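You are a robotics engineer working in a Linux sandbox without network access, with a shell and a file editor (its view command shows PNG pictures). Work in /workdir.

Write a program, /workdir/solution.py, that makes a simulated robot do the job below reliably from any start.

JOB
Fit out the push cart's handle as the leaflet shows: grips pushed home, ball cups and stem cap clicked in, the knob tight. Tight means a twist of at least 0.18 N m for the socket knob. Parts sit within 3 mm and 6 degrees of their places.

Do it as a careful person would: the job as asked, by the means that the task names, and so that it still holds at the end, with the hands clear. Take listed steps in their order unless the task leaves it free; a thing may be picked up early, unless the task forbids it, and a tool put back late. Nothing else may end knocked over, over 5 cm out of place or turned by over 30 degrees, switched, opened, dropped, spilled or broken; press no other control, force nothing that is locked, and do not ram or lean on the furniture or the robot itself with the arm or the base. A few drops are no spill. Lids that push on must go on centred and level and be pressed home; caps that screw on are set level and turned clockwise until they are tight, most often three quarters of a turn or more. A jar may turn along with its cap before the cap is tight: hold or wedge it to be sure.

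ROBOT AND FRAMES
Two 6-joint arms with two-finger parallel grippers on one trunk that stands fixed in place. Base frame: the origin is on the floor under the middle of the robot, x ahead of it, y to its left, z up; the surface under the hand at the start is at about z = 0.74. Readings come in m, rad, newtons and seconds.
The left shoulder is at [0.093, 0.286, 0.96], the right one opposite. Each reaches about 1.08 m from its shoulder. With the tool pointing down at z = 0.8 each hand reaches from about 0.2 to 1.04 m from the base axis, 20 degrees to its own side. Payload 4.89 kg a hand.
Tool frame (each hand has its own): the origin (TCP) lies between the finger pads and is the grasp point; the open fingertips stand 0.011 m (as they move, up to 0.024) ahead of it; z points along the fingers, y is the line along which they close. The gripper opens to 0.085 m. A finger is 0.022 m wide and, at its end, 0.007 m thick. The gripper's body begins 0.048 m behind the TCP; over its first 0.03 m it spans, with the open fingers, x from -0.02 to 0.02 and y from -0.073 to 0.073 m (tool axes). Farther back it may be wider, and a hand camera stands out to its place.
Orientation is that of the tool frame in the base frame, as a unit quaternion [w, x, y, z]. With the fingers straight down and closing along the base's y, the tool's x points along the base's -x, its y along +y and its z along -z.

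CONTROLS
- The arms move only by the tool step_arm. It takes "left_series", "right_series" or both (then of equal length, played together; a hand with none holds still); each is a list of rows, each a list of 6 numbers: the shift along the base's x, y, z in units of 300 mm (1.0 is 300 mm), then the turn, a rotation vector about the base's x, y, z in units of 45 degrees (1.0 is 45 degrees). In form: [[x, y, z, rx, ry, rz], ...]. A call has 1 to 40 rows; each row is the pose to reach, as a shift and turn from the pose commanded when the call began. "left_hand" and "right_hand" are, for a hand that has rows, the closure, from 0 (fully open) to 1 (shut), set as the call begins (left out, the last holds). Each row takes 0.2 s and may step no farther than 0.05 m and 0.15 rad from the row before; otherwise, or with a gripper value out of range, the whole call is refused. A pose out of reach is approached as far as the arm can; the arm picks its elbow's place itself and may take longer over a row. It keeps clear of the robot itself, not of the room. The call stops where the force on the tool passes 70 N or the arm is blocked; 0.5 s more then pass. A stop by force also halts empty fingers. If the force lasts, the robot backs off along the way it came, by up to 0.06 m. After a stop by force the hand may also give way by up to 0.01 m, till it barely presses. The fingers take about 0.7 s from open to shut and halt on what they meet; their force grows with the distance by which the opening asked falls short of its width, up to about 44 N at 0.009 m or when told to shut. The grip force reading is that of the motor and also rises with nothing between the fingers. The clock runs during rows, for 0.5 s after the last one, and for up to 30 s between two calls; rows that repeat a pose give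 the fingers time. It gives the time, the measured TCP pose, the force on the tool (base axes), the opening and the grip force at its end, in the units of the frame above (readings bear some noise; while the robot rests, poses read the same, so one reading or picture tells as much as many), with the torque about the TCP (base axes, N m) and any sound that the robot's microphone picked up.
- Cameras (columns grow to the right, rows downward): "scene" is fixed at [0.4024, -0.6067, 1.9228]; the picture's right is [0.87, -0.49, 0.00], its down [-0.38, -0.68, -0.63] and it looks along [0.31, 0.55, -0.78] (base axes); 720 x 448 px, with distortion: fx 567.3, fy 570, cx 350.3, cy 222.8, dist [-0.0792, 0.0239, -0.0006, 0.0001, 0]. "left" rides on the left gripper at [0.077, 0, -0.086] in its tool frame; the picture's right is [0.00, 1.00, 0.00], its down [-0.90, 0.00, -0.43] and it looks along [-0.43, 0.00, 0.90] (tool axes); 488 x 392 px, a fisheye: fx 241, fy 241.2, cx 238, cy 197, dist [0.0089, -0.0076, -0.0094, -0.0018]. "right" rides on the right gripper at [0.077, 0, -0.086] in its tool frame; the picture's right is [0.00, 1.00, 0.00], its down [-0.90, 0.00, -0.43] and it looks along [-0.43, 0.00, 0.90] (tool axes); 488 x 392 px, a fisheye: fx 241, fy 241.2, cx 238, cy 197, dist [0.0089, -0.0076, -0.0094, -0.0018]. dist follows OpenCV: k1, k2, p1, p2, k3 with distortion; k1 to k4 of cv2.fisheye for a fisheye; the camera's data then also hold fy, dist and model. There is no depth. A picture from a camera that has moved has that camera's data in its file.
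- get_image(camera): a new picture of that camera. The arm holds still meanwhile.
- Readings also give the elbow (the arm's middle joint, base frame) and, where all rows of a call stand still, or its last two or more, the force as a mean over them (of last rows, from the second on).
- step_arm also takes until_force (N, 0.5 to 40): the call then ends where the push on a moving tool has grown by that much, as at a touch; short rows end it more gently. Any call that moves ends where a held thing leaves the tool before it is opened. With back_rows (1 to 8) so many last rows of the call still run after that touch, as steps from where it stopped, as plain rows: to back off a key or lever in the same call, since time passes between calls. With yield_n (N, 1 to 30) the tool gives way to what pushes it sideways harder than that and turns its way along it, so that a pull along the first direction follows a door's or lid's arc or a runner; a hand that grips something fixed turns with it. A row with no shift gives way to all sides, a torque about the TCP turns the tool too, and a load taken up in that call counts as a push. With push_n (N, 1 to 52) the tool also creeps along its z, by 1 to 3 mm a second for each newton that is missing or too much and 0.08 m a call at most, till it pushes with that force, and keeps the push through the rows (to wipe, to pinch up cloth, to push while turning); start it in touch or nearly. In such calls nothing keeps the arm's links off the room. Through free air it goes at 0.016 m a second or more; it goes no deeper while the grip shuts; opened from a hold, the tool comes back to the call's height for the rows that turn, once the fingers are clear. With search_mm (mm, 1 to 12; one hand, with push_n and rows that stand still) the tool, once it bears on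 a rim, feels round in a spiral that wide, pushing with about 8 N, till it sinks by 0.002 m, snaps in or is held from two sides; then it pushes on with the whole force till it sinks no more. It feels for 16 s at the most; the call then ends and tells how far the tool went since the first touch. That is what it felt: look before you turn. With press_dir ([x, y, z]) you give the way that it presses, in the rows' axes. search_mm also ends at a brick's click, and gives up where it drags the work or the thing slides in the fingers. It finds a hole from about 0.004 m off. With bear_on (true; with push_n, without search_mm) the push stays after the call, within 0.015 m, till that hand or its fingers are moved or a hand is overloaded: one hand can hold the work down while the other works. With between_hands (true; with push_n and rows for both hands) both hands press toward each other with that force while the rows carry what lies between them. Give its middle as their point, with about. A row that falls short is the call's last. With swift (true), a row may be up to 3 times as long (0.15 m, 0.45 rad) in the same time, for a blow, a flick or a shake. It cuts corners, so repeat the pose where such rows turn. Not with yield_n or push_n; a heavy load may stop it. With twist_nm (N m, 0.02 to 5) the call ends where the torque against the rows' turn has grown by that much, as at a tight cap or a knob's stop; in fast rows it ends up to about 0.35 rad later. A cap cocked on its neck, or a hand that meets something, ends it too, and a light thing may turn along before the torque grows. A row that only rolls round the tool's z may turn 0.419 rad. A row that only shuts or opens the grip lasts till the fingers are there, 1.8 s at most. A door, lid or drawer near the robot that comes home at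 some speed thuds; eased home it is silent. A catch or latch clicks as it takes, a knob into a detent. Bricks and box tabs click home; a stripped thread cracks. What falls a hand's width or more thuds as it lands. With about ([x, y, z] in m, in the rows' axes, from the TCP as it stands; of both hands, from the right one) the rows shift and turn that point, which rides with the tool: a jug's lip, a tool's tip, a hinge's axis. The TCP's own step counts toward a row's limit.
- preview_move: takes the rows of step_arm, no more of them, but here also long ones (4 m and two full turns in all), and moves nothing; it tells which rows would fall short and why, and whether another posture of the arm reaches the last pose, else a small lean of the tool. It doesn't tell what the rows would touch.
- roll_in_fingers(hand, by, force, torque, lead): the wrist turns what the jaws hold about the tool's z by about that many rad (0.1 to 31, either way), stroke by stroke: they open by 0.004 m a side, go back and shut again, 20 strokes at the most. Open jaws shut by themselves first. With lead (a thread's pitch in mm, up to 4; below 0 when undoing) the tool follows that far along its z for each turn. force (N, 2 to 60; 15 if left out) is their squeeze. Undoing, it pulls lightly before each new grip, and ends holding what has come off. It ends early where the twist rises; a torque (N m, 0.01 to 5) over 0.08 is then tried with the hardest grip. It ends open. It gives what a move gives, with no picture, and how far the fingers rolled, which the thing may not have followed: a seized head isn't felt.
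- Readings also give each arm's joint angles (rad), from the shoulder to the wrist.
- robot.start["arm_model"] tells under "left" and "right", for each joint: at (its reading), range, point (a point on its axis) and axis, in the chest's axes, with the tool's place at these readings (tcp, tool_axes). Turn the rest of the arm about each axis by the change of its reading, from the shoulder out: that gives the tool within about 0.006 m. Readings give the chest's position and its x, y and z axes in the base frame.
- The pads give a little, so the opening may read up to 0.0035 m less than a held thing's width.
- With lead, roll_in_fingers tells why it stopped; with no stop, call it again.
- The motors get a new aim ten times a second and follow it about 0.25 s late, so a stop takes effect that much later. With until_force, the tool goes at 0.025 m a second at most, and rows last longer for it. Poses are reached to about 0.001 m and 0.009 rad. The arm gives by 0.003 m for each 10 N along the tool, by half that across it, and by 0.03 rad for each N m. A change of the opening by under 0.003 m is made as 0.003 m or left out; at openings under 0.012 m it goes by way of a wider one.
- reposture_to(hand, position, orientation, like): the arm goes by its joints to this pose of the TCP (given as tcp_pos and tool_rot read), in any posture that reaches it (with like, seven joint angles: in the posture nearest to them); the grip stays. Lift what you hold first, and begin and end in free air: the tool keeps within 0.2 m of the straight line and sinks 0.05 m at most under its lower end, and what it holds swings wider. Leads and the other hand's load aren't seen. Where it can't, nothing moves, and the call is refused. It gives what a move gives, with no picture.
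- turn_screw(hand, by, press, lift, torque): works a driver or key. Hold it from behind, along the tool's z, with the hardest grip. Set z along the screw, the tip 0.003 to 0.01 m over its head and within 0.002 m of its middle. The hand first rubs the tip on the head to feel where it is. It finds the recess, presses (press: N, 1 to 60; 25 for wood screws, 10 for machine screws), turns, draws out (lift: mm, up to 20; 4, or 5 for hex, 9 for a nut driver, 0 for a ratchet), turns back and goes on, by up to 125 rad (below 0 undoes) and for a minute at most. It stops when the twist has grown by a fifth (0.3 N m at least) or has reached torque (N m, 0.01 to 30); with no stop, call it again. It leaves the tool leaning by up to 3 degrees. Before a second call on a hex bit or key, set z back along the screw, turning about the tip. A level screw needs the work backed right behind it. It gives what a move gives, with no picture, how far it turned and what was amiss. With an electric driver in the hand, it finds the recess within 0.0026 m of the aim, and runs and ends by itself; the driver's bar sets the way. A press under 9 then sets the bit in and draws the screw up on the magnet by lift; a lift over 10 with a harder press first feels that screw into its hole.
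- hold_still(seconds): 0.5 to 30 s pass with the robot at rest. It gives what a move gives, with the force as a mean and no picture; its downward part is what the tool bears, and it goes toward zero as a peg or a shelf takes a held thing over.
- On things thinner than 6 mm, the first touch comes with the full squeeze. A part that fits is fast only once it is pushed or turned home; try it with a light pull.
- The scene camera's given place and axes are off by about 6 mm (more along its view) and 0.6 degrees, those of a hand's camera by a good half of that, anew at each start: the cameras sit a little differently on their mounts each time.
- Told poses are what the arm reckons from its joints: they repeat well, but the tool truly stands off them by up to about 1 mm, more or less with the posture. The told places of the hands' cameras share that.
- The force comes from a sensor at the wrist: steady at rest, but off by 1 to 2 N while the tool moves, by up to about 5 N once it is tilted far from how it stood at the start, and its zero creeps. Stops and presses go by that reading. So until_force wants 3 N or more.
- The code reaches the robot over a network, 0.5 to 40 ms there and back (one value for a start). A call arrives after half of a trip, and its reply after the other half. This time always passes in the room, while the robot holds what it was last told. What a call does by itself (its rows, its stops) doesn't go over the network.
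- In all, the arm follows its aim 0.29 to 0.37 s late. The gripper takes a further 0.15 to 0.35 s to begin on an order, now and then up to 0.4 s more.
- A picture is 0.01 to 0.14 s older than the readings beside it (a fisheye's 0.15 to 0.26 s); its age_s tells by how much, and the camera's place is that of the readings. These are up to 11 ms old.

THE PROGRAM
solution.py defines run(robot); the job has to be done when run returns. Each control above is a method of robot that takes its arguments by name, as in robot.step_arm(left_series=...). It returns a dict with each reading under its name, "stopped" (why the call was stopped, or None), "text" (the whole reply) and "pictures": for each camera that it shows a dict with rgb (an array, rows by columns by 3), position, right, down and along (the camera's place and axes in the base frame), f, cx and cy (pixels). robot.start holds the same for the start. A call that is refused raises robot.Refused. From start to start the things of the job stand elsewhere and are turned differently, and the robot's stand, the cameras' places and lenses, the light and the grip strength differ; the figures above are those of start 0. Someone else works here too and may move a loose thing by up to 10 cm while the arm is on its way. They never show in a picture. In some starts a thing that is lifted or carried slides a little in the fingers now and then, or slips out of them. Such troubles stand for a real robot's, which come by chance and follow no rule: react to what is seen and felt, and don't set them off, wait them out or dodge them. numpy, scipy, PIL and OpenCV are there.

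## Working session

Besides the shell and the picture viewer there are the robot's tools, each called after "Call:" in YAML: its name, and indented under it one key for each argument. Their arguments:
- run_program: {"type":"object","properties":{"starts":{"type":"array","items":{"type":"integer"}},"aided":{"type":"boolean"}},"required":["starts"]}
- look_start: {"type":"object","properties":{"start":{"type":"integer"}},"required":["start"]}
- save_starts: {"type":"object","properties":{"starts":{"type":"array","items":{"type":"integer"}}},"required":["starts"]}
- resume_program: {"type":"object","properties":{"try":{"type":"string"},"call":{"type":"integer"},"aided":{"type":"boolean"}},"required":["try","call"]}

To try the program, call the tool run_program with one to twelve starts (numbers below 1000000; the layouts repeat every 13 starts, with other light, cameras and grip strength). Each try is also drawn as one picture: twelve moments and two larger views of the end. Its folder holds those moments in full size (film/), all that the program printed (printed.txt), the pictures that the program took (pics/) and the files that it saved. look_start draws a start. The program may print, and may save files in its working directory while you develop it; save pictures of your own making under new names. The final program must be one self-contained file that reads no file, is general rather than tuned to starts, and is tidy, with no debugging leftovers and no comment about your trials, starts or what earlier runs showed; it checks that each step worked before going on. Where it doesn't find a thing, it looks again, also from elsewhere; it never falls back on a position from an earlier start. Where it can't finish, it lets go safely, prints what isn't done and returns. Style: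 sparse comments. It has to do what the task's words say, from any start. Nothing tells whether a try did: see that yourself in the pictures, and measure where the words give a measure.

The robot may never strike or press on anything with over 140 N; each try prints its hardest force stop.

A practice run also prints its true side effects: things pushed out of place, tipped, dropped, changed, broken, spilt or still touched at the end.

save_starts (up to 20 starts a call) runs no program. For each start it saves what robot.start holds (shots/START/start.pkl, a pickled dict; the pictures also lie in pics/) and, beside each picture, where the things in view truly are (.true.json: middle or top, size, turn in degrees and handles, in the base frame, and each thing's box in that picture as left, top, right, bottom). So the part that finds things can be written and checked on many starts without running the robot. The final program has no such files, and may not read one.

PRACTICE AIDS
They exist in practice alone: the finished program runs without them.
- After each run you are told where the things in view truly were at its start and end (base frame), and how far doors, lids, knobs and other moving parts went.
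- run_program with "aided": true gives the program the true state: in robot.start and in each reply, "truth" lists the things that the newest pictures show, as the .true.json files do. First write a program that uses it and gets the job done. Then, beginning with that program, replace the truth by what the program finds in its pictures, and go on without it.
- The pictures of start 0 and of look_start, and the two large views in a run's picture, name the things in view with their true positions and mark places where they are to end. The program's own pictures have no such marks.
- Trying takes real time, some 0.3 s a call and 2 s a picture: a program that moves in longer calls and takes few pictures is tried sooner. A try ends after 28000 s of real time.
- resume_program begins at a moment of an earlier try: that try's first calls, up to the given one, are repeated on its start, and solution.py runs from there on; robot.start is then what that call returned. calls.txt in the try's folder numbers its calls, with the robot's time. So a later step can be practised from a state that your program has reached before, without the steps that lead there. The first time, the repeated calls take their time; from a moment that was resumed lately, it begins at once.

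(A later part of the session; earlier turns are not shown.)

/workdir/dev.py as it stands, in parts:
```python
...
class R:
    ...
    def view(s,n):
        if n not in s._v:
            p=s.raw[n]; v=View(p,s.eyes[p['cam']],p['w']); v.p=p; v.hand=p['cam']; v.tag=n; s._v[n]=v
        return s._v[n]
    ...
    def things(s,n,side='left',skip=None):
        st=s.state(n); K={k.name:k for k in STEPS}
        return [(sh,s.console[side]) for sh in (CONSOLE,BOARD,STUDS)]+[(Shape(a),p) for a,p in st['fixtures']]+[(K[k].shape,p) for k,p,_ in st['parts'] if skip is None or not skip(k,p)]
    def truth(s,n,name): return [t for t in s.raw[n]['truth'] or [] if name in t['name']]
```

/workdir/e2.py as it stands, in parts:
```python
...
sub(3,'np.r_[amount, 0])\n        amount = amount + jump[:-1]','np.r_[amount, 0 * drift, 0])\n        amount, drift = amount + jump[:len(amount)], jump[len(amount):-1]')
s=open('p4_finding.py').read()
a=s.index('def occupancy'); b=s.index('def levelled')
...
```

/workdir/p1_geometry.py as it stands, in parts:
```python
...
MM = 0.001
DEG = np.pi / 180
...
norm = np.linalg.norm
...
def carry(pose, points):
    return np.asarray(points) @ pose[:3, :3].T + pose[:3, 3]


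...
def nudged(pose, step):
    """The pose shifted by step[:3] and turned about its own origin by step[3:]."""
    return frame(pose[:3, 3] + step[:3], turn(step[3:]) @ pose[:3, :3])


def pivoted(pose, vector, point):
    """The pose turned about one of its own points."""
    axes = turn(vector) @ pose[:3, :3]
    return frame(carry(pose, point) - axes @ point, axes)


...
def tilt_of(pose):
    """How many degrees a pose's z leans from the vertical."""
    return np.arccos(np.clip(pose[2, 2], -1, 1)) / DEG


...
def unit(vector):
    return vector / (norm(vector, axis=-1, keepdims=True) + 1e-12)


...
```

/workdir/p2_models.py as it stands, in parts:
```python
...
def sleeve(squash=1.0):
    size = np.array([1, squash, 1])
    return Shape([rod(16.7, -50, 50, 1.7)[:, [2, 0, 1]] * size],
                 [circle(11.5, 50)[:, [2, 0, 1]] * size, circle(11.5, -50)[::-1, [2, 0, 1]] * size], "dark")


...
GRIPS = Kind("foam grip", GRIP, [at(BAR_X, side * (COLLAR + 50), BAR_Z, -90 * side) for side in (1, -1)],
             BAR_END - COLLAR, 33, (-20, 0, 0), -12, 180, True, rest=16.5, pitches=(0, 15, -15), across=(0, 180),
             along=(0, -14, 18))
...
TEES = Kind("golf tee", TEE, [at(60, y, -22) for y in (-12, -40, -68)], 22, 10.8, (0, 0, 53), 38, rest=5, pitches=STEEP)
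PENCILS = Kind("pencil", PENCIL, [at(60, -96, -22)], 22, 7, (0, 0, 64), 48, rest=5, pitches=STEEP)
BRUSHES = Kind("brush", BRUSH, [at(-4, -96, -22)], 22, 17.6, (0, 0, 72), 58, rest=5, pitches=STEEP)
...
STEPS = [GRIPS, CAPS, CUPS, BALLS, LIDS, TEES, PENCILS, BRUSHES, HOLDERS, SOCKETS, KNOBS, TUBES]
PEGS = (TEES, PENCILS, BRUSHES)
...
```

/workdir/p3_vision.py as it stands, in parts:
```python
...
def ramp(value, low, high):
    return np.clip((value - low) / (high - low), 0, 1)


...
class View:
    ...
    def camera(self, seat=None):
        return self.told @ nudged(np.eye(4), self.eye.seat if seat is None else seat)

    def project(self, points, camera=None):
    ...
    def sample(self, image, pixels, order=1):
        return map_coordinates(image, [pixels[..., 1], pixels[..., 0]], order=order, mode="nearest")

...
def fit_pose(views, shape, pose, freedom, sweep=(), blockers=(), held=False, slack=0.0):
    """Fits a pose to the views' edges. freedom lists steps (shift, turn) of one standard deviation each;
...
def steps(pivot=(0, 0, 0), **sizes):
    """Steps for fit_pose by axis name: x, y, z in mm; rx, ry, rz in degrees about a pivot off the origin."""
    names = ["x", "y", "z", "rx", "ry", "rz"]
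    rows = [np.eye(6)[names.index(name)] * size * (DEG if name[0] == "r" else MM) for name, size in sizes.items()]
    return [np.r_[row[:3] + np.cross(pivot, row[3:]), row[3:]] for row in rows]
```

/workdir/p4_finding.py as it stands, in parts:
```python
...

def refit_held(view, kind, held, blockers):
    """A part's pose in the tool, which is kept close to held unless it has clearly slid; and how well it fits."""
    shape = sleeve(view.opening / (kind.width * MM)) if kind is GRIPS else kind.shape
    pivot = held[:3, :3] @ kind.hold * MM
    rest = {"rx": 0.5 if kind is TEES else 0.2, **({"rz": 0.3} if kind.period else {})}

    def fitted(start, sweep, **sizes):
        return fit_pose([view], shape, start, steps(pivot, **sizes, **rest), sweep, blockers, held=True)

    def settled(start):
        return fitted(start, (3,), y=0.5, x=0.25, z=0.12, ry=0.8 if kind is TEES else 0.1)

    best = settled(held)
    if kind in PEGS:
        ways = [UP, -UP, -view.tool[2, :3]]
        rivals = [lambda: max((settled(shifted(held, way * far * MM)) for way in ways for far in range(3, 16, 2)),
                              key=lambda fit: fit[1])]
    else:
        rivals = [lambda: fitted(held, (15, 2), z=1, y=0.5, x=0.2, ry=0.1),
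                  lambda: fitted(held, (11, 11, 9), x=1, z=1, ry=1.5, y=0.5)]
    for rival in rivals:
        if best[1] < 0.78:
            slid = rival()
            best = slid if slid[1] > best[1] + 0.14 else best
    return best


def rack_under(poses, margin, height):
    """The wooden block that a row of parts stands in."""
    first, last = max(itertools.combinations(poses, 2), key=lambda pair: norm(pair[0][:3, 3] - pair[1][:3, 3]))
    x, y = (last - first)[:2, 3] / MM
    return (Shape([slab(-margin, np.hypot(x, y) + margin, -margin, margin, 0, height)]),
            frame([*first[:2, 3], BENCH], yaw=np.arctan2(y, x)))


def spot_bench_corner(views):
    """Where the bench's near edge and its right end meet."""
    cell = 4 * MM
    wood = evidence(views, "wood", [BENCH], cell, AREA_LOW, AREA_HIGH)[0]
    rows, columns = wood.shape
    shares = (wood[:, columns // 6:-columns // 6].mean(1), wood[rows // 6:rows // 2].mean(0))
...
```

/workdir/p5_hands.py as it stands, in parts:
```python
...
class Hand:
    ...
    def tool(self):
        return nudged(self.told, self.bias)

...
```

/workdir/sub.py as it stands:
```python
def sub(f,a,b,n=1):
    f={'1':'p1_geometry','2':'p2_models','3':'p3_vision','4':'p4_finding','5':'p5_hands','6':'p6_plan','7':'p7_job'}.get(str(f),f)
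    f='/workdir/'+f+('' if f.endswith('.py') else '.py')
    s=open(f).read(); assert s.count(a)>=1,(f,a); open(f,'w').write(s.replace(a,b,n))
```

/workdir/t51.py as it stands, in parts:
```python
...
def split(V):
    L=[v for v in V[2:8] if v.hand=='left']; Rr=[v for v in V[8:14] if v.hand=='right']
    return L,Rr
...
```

View /workdir/v/a.png

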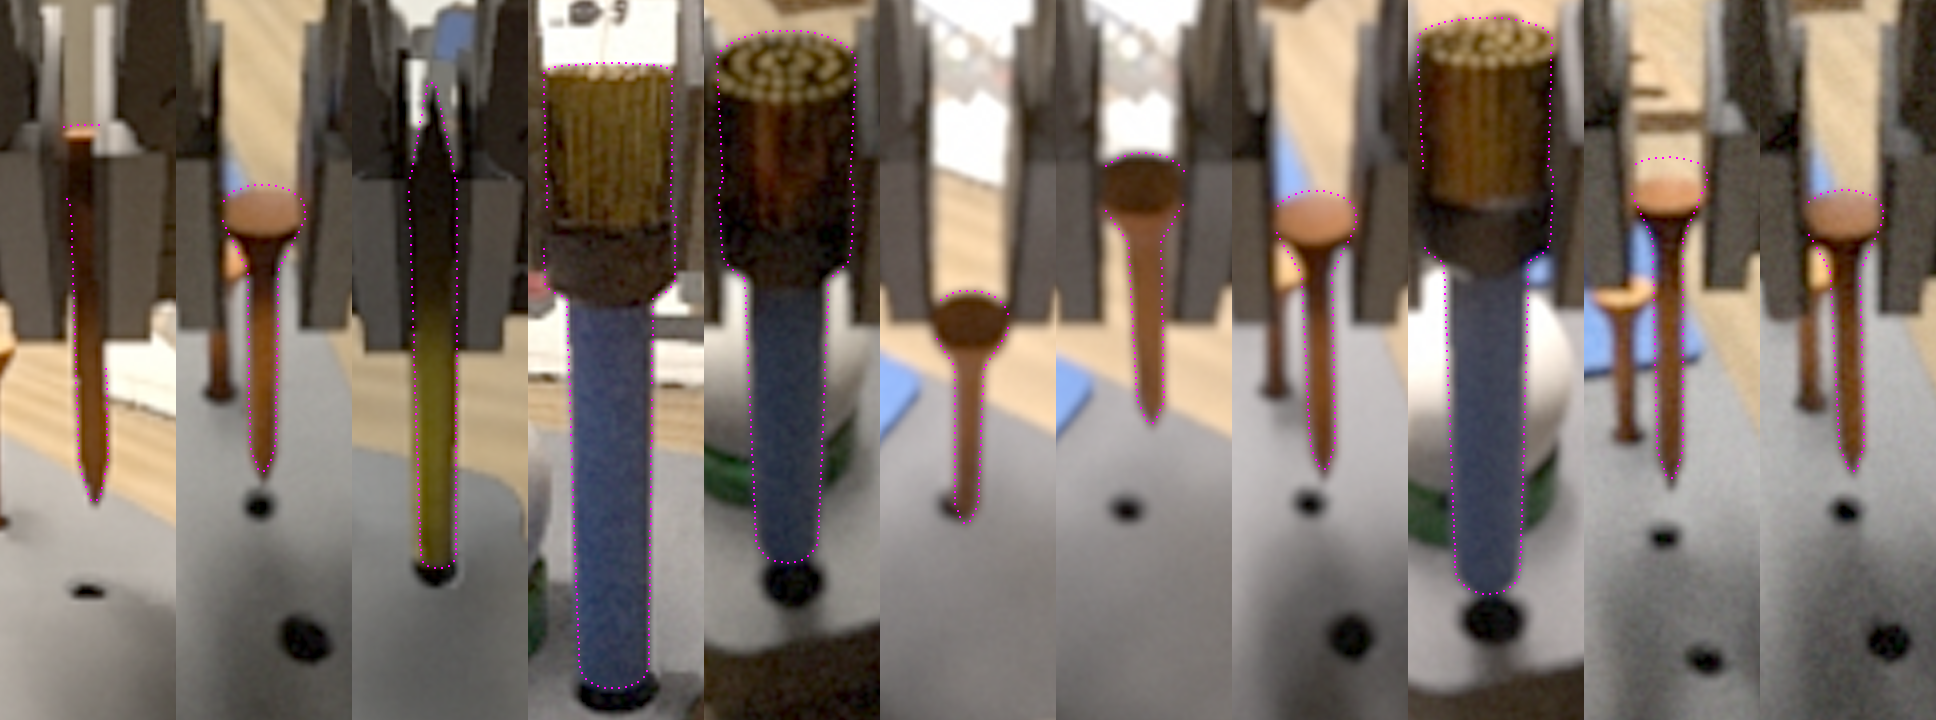

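```bash
cd /workdir; python3 - <<'E'
from sub import sub
s=open('p4_finding.py').read()
a=s.index("def refit_held"); b=s.index("def rack_under")
open('old/refit_old.py','w').write(s[a:b].replace('def refit_held','def refit_old'))
new='''def refit_held(view, kind, held, blockers):
    """A part's pose in the tool, which is kept close to held unless it has clearly slid; and how well it fits."""
    shape = sleeve(view.opening / (kind.width * MM)) if kind is GRIPS else kind.shape
    hold, rest = np.array(kind.hold) * MM, {"rx": 0.2, **({"rz": 0.3} if kind.period else {})}

    def fitted(doubt, lean, sweep, **sizes):
        start = pivoted(held, [0, lean * DEG, 0], hold)
        return (*fit_pose([view], shape, start, steps(start[:3, :3] @ hold, **sizes, **rest), sweep, blockers, held=True), doubt)

    fits = [fitted(0, 0, (3,), y=0.5, x=0.25, z=0.12, ry=0.1)]
    if fits[0][1] < 0.78:
        fits.append(fitted(0.12, 0, (15, 2), z=1, y=0.5, x=0.2, ry=0.1))
        fits += [fitted(0.17 + abs(lean) / 150, lean, (11, 11), x=1, z=1, ry=1.5, y=0.5) for lean in range(-10, 11, 5)]
    return max(fits, key=lambda fit: fit[1] - fit[2])[:2]


def foot_shown(view, kind, pose):
    """Where the colour of a peg that hangs over the grey console ends, at the distance of its foot."""
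    foot, pixels, rows = view.project(pose[:3, 3]), view.project(carry(pose, kind.shape.points)), np.arange(-40, 40, 0.5)
    if pixels[:, 1].max() < foot[1] + 45:
        return pose[:3, 3]
    end = pixels[:, 1].min() + {TEES: 4, PENCILS: 2.5, BRUSHES: 0.5}[kind]
    strip = np.dstack(np.meshgrid(foot[0] + np.arange(-5, 6), end + rows))
    strip = np.dstack([view.sample(layer, strip) for layer in (*np.moveaxis(view.tint - view.eye.cast, -1, 0), view.light)])
    *own, light = np.median(strip[np.arange(len(rows)), norm(strip[..., :2], axis=2).argmax(1)][rows > 8], 0)
    shown = np.clip(strip[..., :2] @ own / np.dot(own, own), 0, 1) * ramp(strip[..., 2] - light, -0.9, -0.5)
    rays = view.rays(foot + [[0, 0], [0, rows[np.argmin(np.cumsum(shown.max(1) - 0.5))]]])
    return pose[:3, 3] + (rays[1] - rays[0]) * norm(pose[:3, 3] - view.camera()[:3, 3])


def refit_peg(view, kind, held, blockers, felt):
    """The same for a peg over its hole. One view leaves the depth of its foot open, unless its height has been felt."""
    sizes = dict(rx=0.8, y=0.4, x=0.25, z=0.12, ry=0.5) if kind is TEES else dict(rx=0.2, y=0.4, x=0.25, z=0.12, ry=0.1)

    def fitted(start):
        return fit_pose([view], kind.shape, start, steps(start[:3, :3] @ kind.hold * MM, **sizes), (4, 3), blockers, held=True)

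    held, support = fitted(held)
    pose = view.tool @ held
    foot = foot_shown(view, kind, pose)
    if norm(foot - pose[:3, 3]) < (0.5 if felt else 1.5) * MM and support > 0.65:
        return held, support
    shifts = foot - pose[:3, 3] + np.outer(np.arange(-24, 25), unit(foot - view.camera()[:3, 3])) * MM
    doubts = abs(shifts[:, 2]) / 0.01 if felt else norm(shifts[:, :2], axis=1) / 0.05
    fits = [(*fitted(nudged(held, np.r_[shifts[k] @ view.tool[:3, :3], 0, lean * DEG, 0])),
             doubts[k] + abs(lean) / (120 if kind is TEES else 40))
            for k in range(doubts.argmin() % 4, len(doubts), 4) if doubts[k] < doubts.min() + 0.3 for lean in range(-14, 15, 2)]
    return max(fits, key=lambda fit: fit[1] - fit[2])[:2]


'''
open('p4_finding.py','w').write(s[:a]+new+s[b:])
E
cat > t68.py <<'E'
# replay of the first aim after each grasp, old against new
__name__='x'
exec(open('dev.py').read()); exec(open('old/refit_old.py').read())
K={k.name:k for k in STEPS}; tot=0
for d in sorted(sum((glob.glob(f'runs/{a}*') for a in sys.argv[1:]),[])):
    r=R(d[5:].replace('start','')); prior=None
    for n in r.notes:
        if n['what']=='grasped': prior=n['held']
        if n['what']=='aim' and prior is not None:
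            v=r.view(n['n']); k=K[n['kind']]; P=v.tool@prior
            th=r.things(n['n'],n['side'],lambda q,p:q==k.name and norm(p[:3,3]-n['pose'][:3,3])<.01)
            over=tilt_of(P)<20 and P[2,3]>.79 and P[0,3]<.88 and -.02<P[1,3]<.1
            p,s=refit_peg(v,k,prior,th,False) if k in PEGS and over else refit_held(v,k,prior,th); tot+=1
            o=n['held']; dd=carry(p,[[0,0,0],k.shape.middle])-carry(o,[[0,0,0],k.shape.middle])
            if norm(dd,axis=1).max()>.0013:
                m=carry(v.tool@p,k.shape.middle); t=min(r.truth(n['n'],k.name.split()[-1]) or [None],key=lambda t:0 if t is None else norm(t['centre']-m))
                e=lambda q:((t['centre']-carry(v.tool@q,k.shape.middle))@v.tool[:3,:3]*1e3).round() if t and norm(t['centre']-m)<.03 else None
                print(d[5:].replace('start','')+':'+str(n['n']),k.name,round(s,2),'foot',(dd[0]*1e3).round(1),'err old',e(o),'new',e(p),'tilt',t and t['tilt'],round(tilt_of(v.tool@o)),round(tilt_of(v.tool@p)),flush=True)
            prior=None
print(tot)
E
(timeout 560 python3 t68.py 021 > o1.txt &  timeout 560 python3 t68.py 018 > o2.txt; wait); cat o1.txt o2.txt
```

```text
021_35:62 umbrella socket 0.6 foot [0.3 0.4 6.4] err old [ 1. -0.  6.] new [ 0. -1. -0.] tilt 3 0 1
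021_35:189 golf ball 0.83 foot [ 0.   0.1 -5.4] err old [ 1. -0. -5.] new [ 0. -1.  0.] tilt 0 0 0
021_35:230 golf tee 0.98 foot [ 4.8 -2.4 16.8] err old [ 9. -2.  8.] new [ 4. -1. -9.] tilt 6 0 3
021_35:276 golf tee 0.87 foot [ 0.1 -1.5 -0. ] err old [ 1. -1. -0.] new [ 1. -1. -0.] tilt 4 0 2
021_35:324 drink holder 0.91 foot [-1.4  0.3  0.5] err old [-1. -1.  0.] new [-0. -1. -0.] tilt 0 0 0
021_36:225 lid 0.71 foot [0.1 0.2 5.9] err old [1. 1. 5.] new [ 1.  0. -1.] tilt 0 1 1
021_36:475 umbrella tube 0.86 foot [2.3 0.3 1.9] err old [ 3. -0.  3.] new [-0. -0.  1.] tilt 1 0 1
021_37:32 foam grip 0.92 foot [ 0.1  0.2 -2.1] err old [ 1.  0. -1.] new [ 1. -0.  2.] tilt 0 0 1
021_37:292 drink holder 0.91 foot [-1.5  0.3  0.5] err old [-1. -0.  1.] new [ 1. -1.  0.] tilt 0 0 0
021_38:45 foam grip 0.9 foot [ 0.   0.  -2.5] err old [1. 1. 0.] new [1. 1. 3.] tilt 0 0 0
021_38:169 golf ball 0.9 foot [ 0.   0.1 -3.6] err old [ 1.  1. -4.] new [ 1.  1. -0.] tilt 1 0 0
021_38:240 golf tee 0.85 foot [ 0.1 -1.9  0. ] err old [-0. -0. -0.] new [-0.  0. -0.] tilt 2 1 2
021_38:316 knob 0.76 foot [-4.7  0.3 -1.4] err old None new None tilt None 0 0
021_38:355 knob 0.79 foot [-0.1  1.4 -0. ] err old None new None tilt None 90 90
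021_38:383 knob 0.74 foot [0.1 1.8 0. ] err old None new None tilt None 0 0
021_39:224 golf tee 0.94 foot [0.7 0.2 2.5] err old [ 1.  1. -1.] new [ 2.  1. -5.] tilt 2 0 6
021_39:269 drink holder 0.83 foot [-1.8  0.2  0.4] err old [-0. -0.  0.] new [ 1. -0. -0.] tilt 0 0 0
021_40:169 golf ball 0.82 foot [ 0.1 -0.  -1.5] err old [ 1.  1. -2.] new [ 1.  1. -1.] tilt 0 0 0
021_40:297 drink holder 0.88 foot [-1.5  0.1  0.6] err old [-0.  1. -0.] new [ 1.  1. -1.] tilt 0 0 0
021_40:328 knob 0.82 foot [ 0.   0.5 -3.5] err old None new None tilt None 0 0
021_41:32 drink holder 0.85 foot [-1.5 -0.1  0.4] err old [ 0.  0. -0.] new [ 2.  0. -0.] tilt 0 0 0
021_41:261 golf tee 0.95 foot [ 0.7 -1.2  2.5] err old [ 2. -1. -1.] new [ 4. -0. -4.] tilt 2 0 6
021_41:313 drink holder 0.86 foot [-1.7 -0.1  0.5] err old [ 0.  0. -1.] new [ 2.  0. -1.] tilt 0 0 0
021_43:161 golf ball 0.82 foot [ 0.1 -0.1 -4.4] err old [ 0.  1. -5.] new [ 0.  1. -0.] tilt 0 0 0
021_43:190 lid 0.78 foot [0.4 0.2 3.6] err old [2. 1. 5.] new [2. 1. 1.] tilt 1 0 1
021_44:149 golf ball 0.86 foot [-0.   0.2 -3.3] err old [-0.  0. -3.] new [-0.  0. -0.] tilt 1 1 1
021_44:208 golf tee 0.88 foot [-0.8 -0.1 -2.4] err old [-1. -1.  0.] new [ 0. -1.  2.] tilt 1 0 0
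021_45:129 golf ball 0.87 foot [ 0.1  0.1 -5.7] err old [ 0.  1. -6.] new [ 0.  1. -1.] tilt 1 0 0
021_45:220 golf tee 0.92 foot [ 0.9 -1.   2.5] err old [-0. -0. -0.] new [ 1.  0. -3.] tilt 4 0 4
021_45:284 drink holder 0.85 foot [-4.2  0.1 -0.9] err old [-1. -0. -2.] new [ 1. -0. -1.] tilt 5 1 5
021_46:63 foam grip 0.32 foot [-0.  -1.6 -0. ] err old None new None tilt 180 0 0
021_46:247 golf ball 0.88 foot [ 0.  -0.  -3.4] err old [-0. -0. -4.] new [-0.  0. -1.] tilt 0 0 0
247
018_23:32 drink holder 0.93 foot [-1.5  0.2  0. ] err old [-1.  0.  0.] new [0. 0. 0.] tilt 0 0 0
018_23:63 foam grip 0.91 foot [ 0.2  0.4 -2. ] err old [ 2. -1.  0.] new [ 1. -1.  2.] tilt 0 0 1
018_23:431 drink holder 0.88 foot [-1.5  0.5  0.1] err old [-1.  0.  0.] new [ 0. -0.  0.] tilt 0 0 0
018_23:615 umbrella tube 0.82 foot [ 2.3  0.2 -3.4] err old [ 3.  1. -2.] new [0. 1. 0.] tilt 2 0 1
018_24:469 drink holder 0.93 foot [-1.3  0.1  0.6] err old [-1.  0.  0.] new [ 1. -0. -0.] tilt 0 0 0
018_25:124 foam grip 0.65 foot [ 0.  -0.8 -3.5] err old [ 1. -1.  0.] new [1. 0. 4.] tilt 30 0 0
018_25:164 stem cap 0.82 foot [-0.  -0.1 -1.6] err old [ 1. -1. -2.] new [ 1. -1.  0.] tilt 0 0 0
018_25:314 golf ball 0.82 foot [ 0.  -0.2 -4.3] err old [ 1. -2. -4.] new [ 1. -2.  0.] tilt 1 0 0
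018_25:503 golf tee 0.9 foot [0.8 0.5 2.3] err old [ 2.  0. -1.] new [ 3.  1. -4.] tilt 3 0 4
018_25:697 golf tee 0.84 foot [ 0.3 -1.3 -0. ] err old [ 4. -0. -1.] new [ 4.  1. -1.] tilt 3 0 0
018_25:788 golf tee 0.9 foot [ 2.4 -2.7  8.2] err old [ 5. -1. -1.] new [ 3.  1. -9.] tilt 8 0 2
018_25:910 golf tee 0.72 foot [-0.2  1.3 -0.2] err old [1. 1. 1.] new [1. 0. 1.] tilt 2 0 2
018_25:1047 drink holder 0.92 foot [-1.7  0.   0.1] err old [-1. -2. -0.] new [ 1. -2. -1.] tilt 0 0 0
018_25:1240 knob 0.57 foot [-0.2 -1.5 -0. ] err old None new None tilt None 0 0
018_26:32 foam grip 0.9 foot [ 0.3  0.8 -1. ] err old [ 1.  0. -1.] new [ 1. -0.  0.] tilt 1 1 1
018_26:341 pencil 0.73 foot [ 1.6 -0.7  6. ] err old [ 3. -0. -0.] new [ 1.  0. -6.] tilt 0 0 0
018_26:374 drink holder 0.91 foot [-2.2  0.7 -0.4] err old [-1. -0. -1.] new [ 0. -1. -0.] tilt 3 1 3
018_27:204 golf ball 0.74 foot [ 0.   0.1 -4.9] err old [ 1.  1. -6.] new [ 1.  0. -1.] tilt 0 0 0
018_27:389 drink holder 0.85 foot [-3.6  0.  -0.2] err old [-0.  0. -2.] new [ 1.  0. -2.] tilt 5 1 5
018_28:45 foam grip 0.87 foot [-0.2 -0.1 -2.4] err old [ 2. -0.  0.] new [ 2. -0.  2.] tilt 1 0 2
018_28:404 drink holder 0.89 foot [-1.9  0.2 -0.4] err old [-2. -2.  0.] new [ 0. -2.  1.] tilt 0 0 0
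018_29:241 golf ball 0.91 foot [ 2.2  0.2 -3. ] err old [ 2. -0. -2.] new [-0. -1.  1.] tilt 1 0 0
018_29:494 drink holder 0.93 foot [-0.7  0.5  2.7] err old [-2.  0.  2.] new [-0. -0. -0.] tilt 1 0 2
018_30:518 golf tee 0.9 foot [-0.1  1.4 -0.1] err old [-0.  1.  0.] new [0. 0. 0.] tilt 1 0 1
018_30:570 golf tee 0.92 foot [ 0.7 -1.4  2.5] err old [1. 1. 1.] new [ 2.  2. -2.] tilt 1 0 4
018_31:354 drink holder 0.88 foot [-3.9 -0.  -0.4] err old [-1. -2. -1.] new [ 2. -2. -0.] tilt 4 1 4
018_31:730 umbrella tube 0.69 foot [10.9  0.3  6. ] err old [11. -0.  7.] new [ 1. -0.  1.] tilt 0 0 0
018_32:166 ball cup 0.89 foot [ 0.   0.2 -1.2] err old None new None tilt 0 0 2
018_32:377 golf tee 0.94 foot [-2.5 -1.2 -3. ] err old [-2. -0. -2.] new [0. 0. 2.] tilt 2 0 2
018_33:45 foam grip 0.91 foot [ 0.1  0.2 -2. ] err old [ 1.  1. -1.] new [1. 0. 2.] tilt 0 0 1
018_33:489 brush 0.81 foot [5.2 0.3 5.8] err old [7. 1. 7.] new [1. 1. 1.] tilt 2 0 0
018_34:270 ball cup 0.78 foot [-4.3  0.2  8.5] err old None new None tilt 0 90 77
018_34:397 golf tee 0.81 foot [ 0.1 -1.8  0. ] err old [-1. -2.  1.] new [-1. -1.  1.] tilt 3 0 2
018_34:503 drink holder 0.91 foot [-4.6  0.4 -1.1] err old [-2. -0. -1.] new [ 0. -1.  1.] tilt 5 1 5
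254
```

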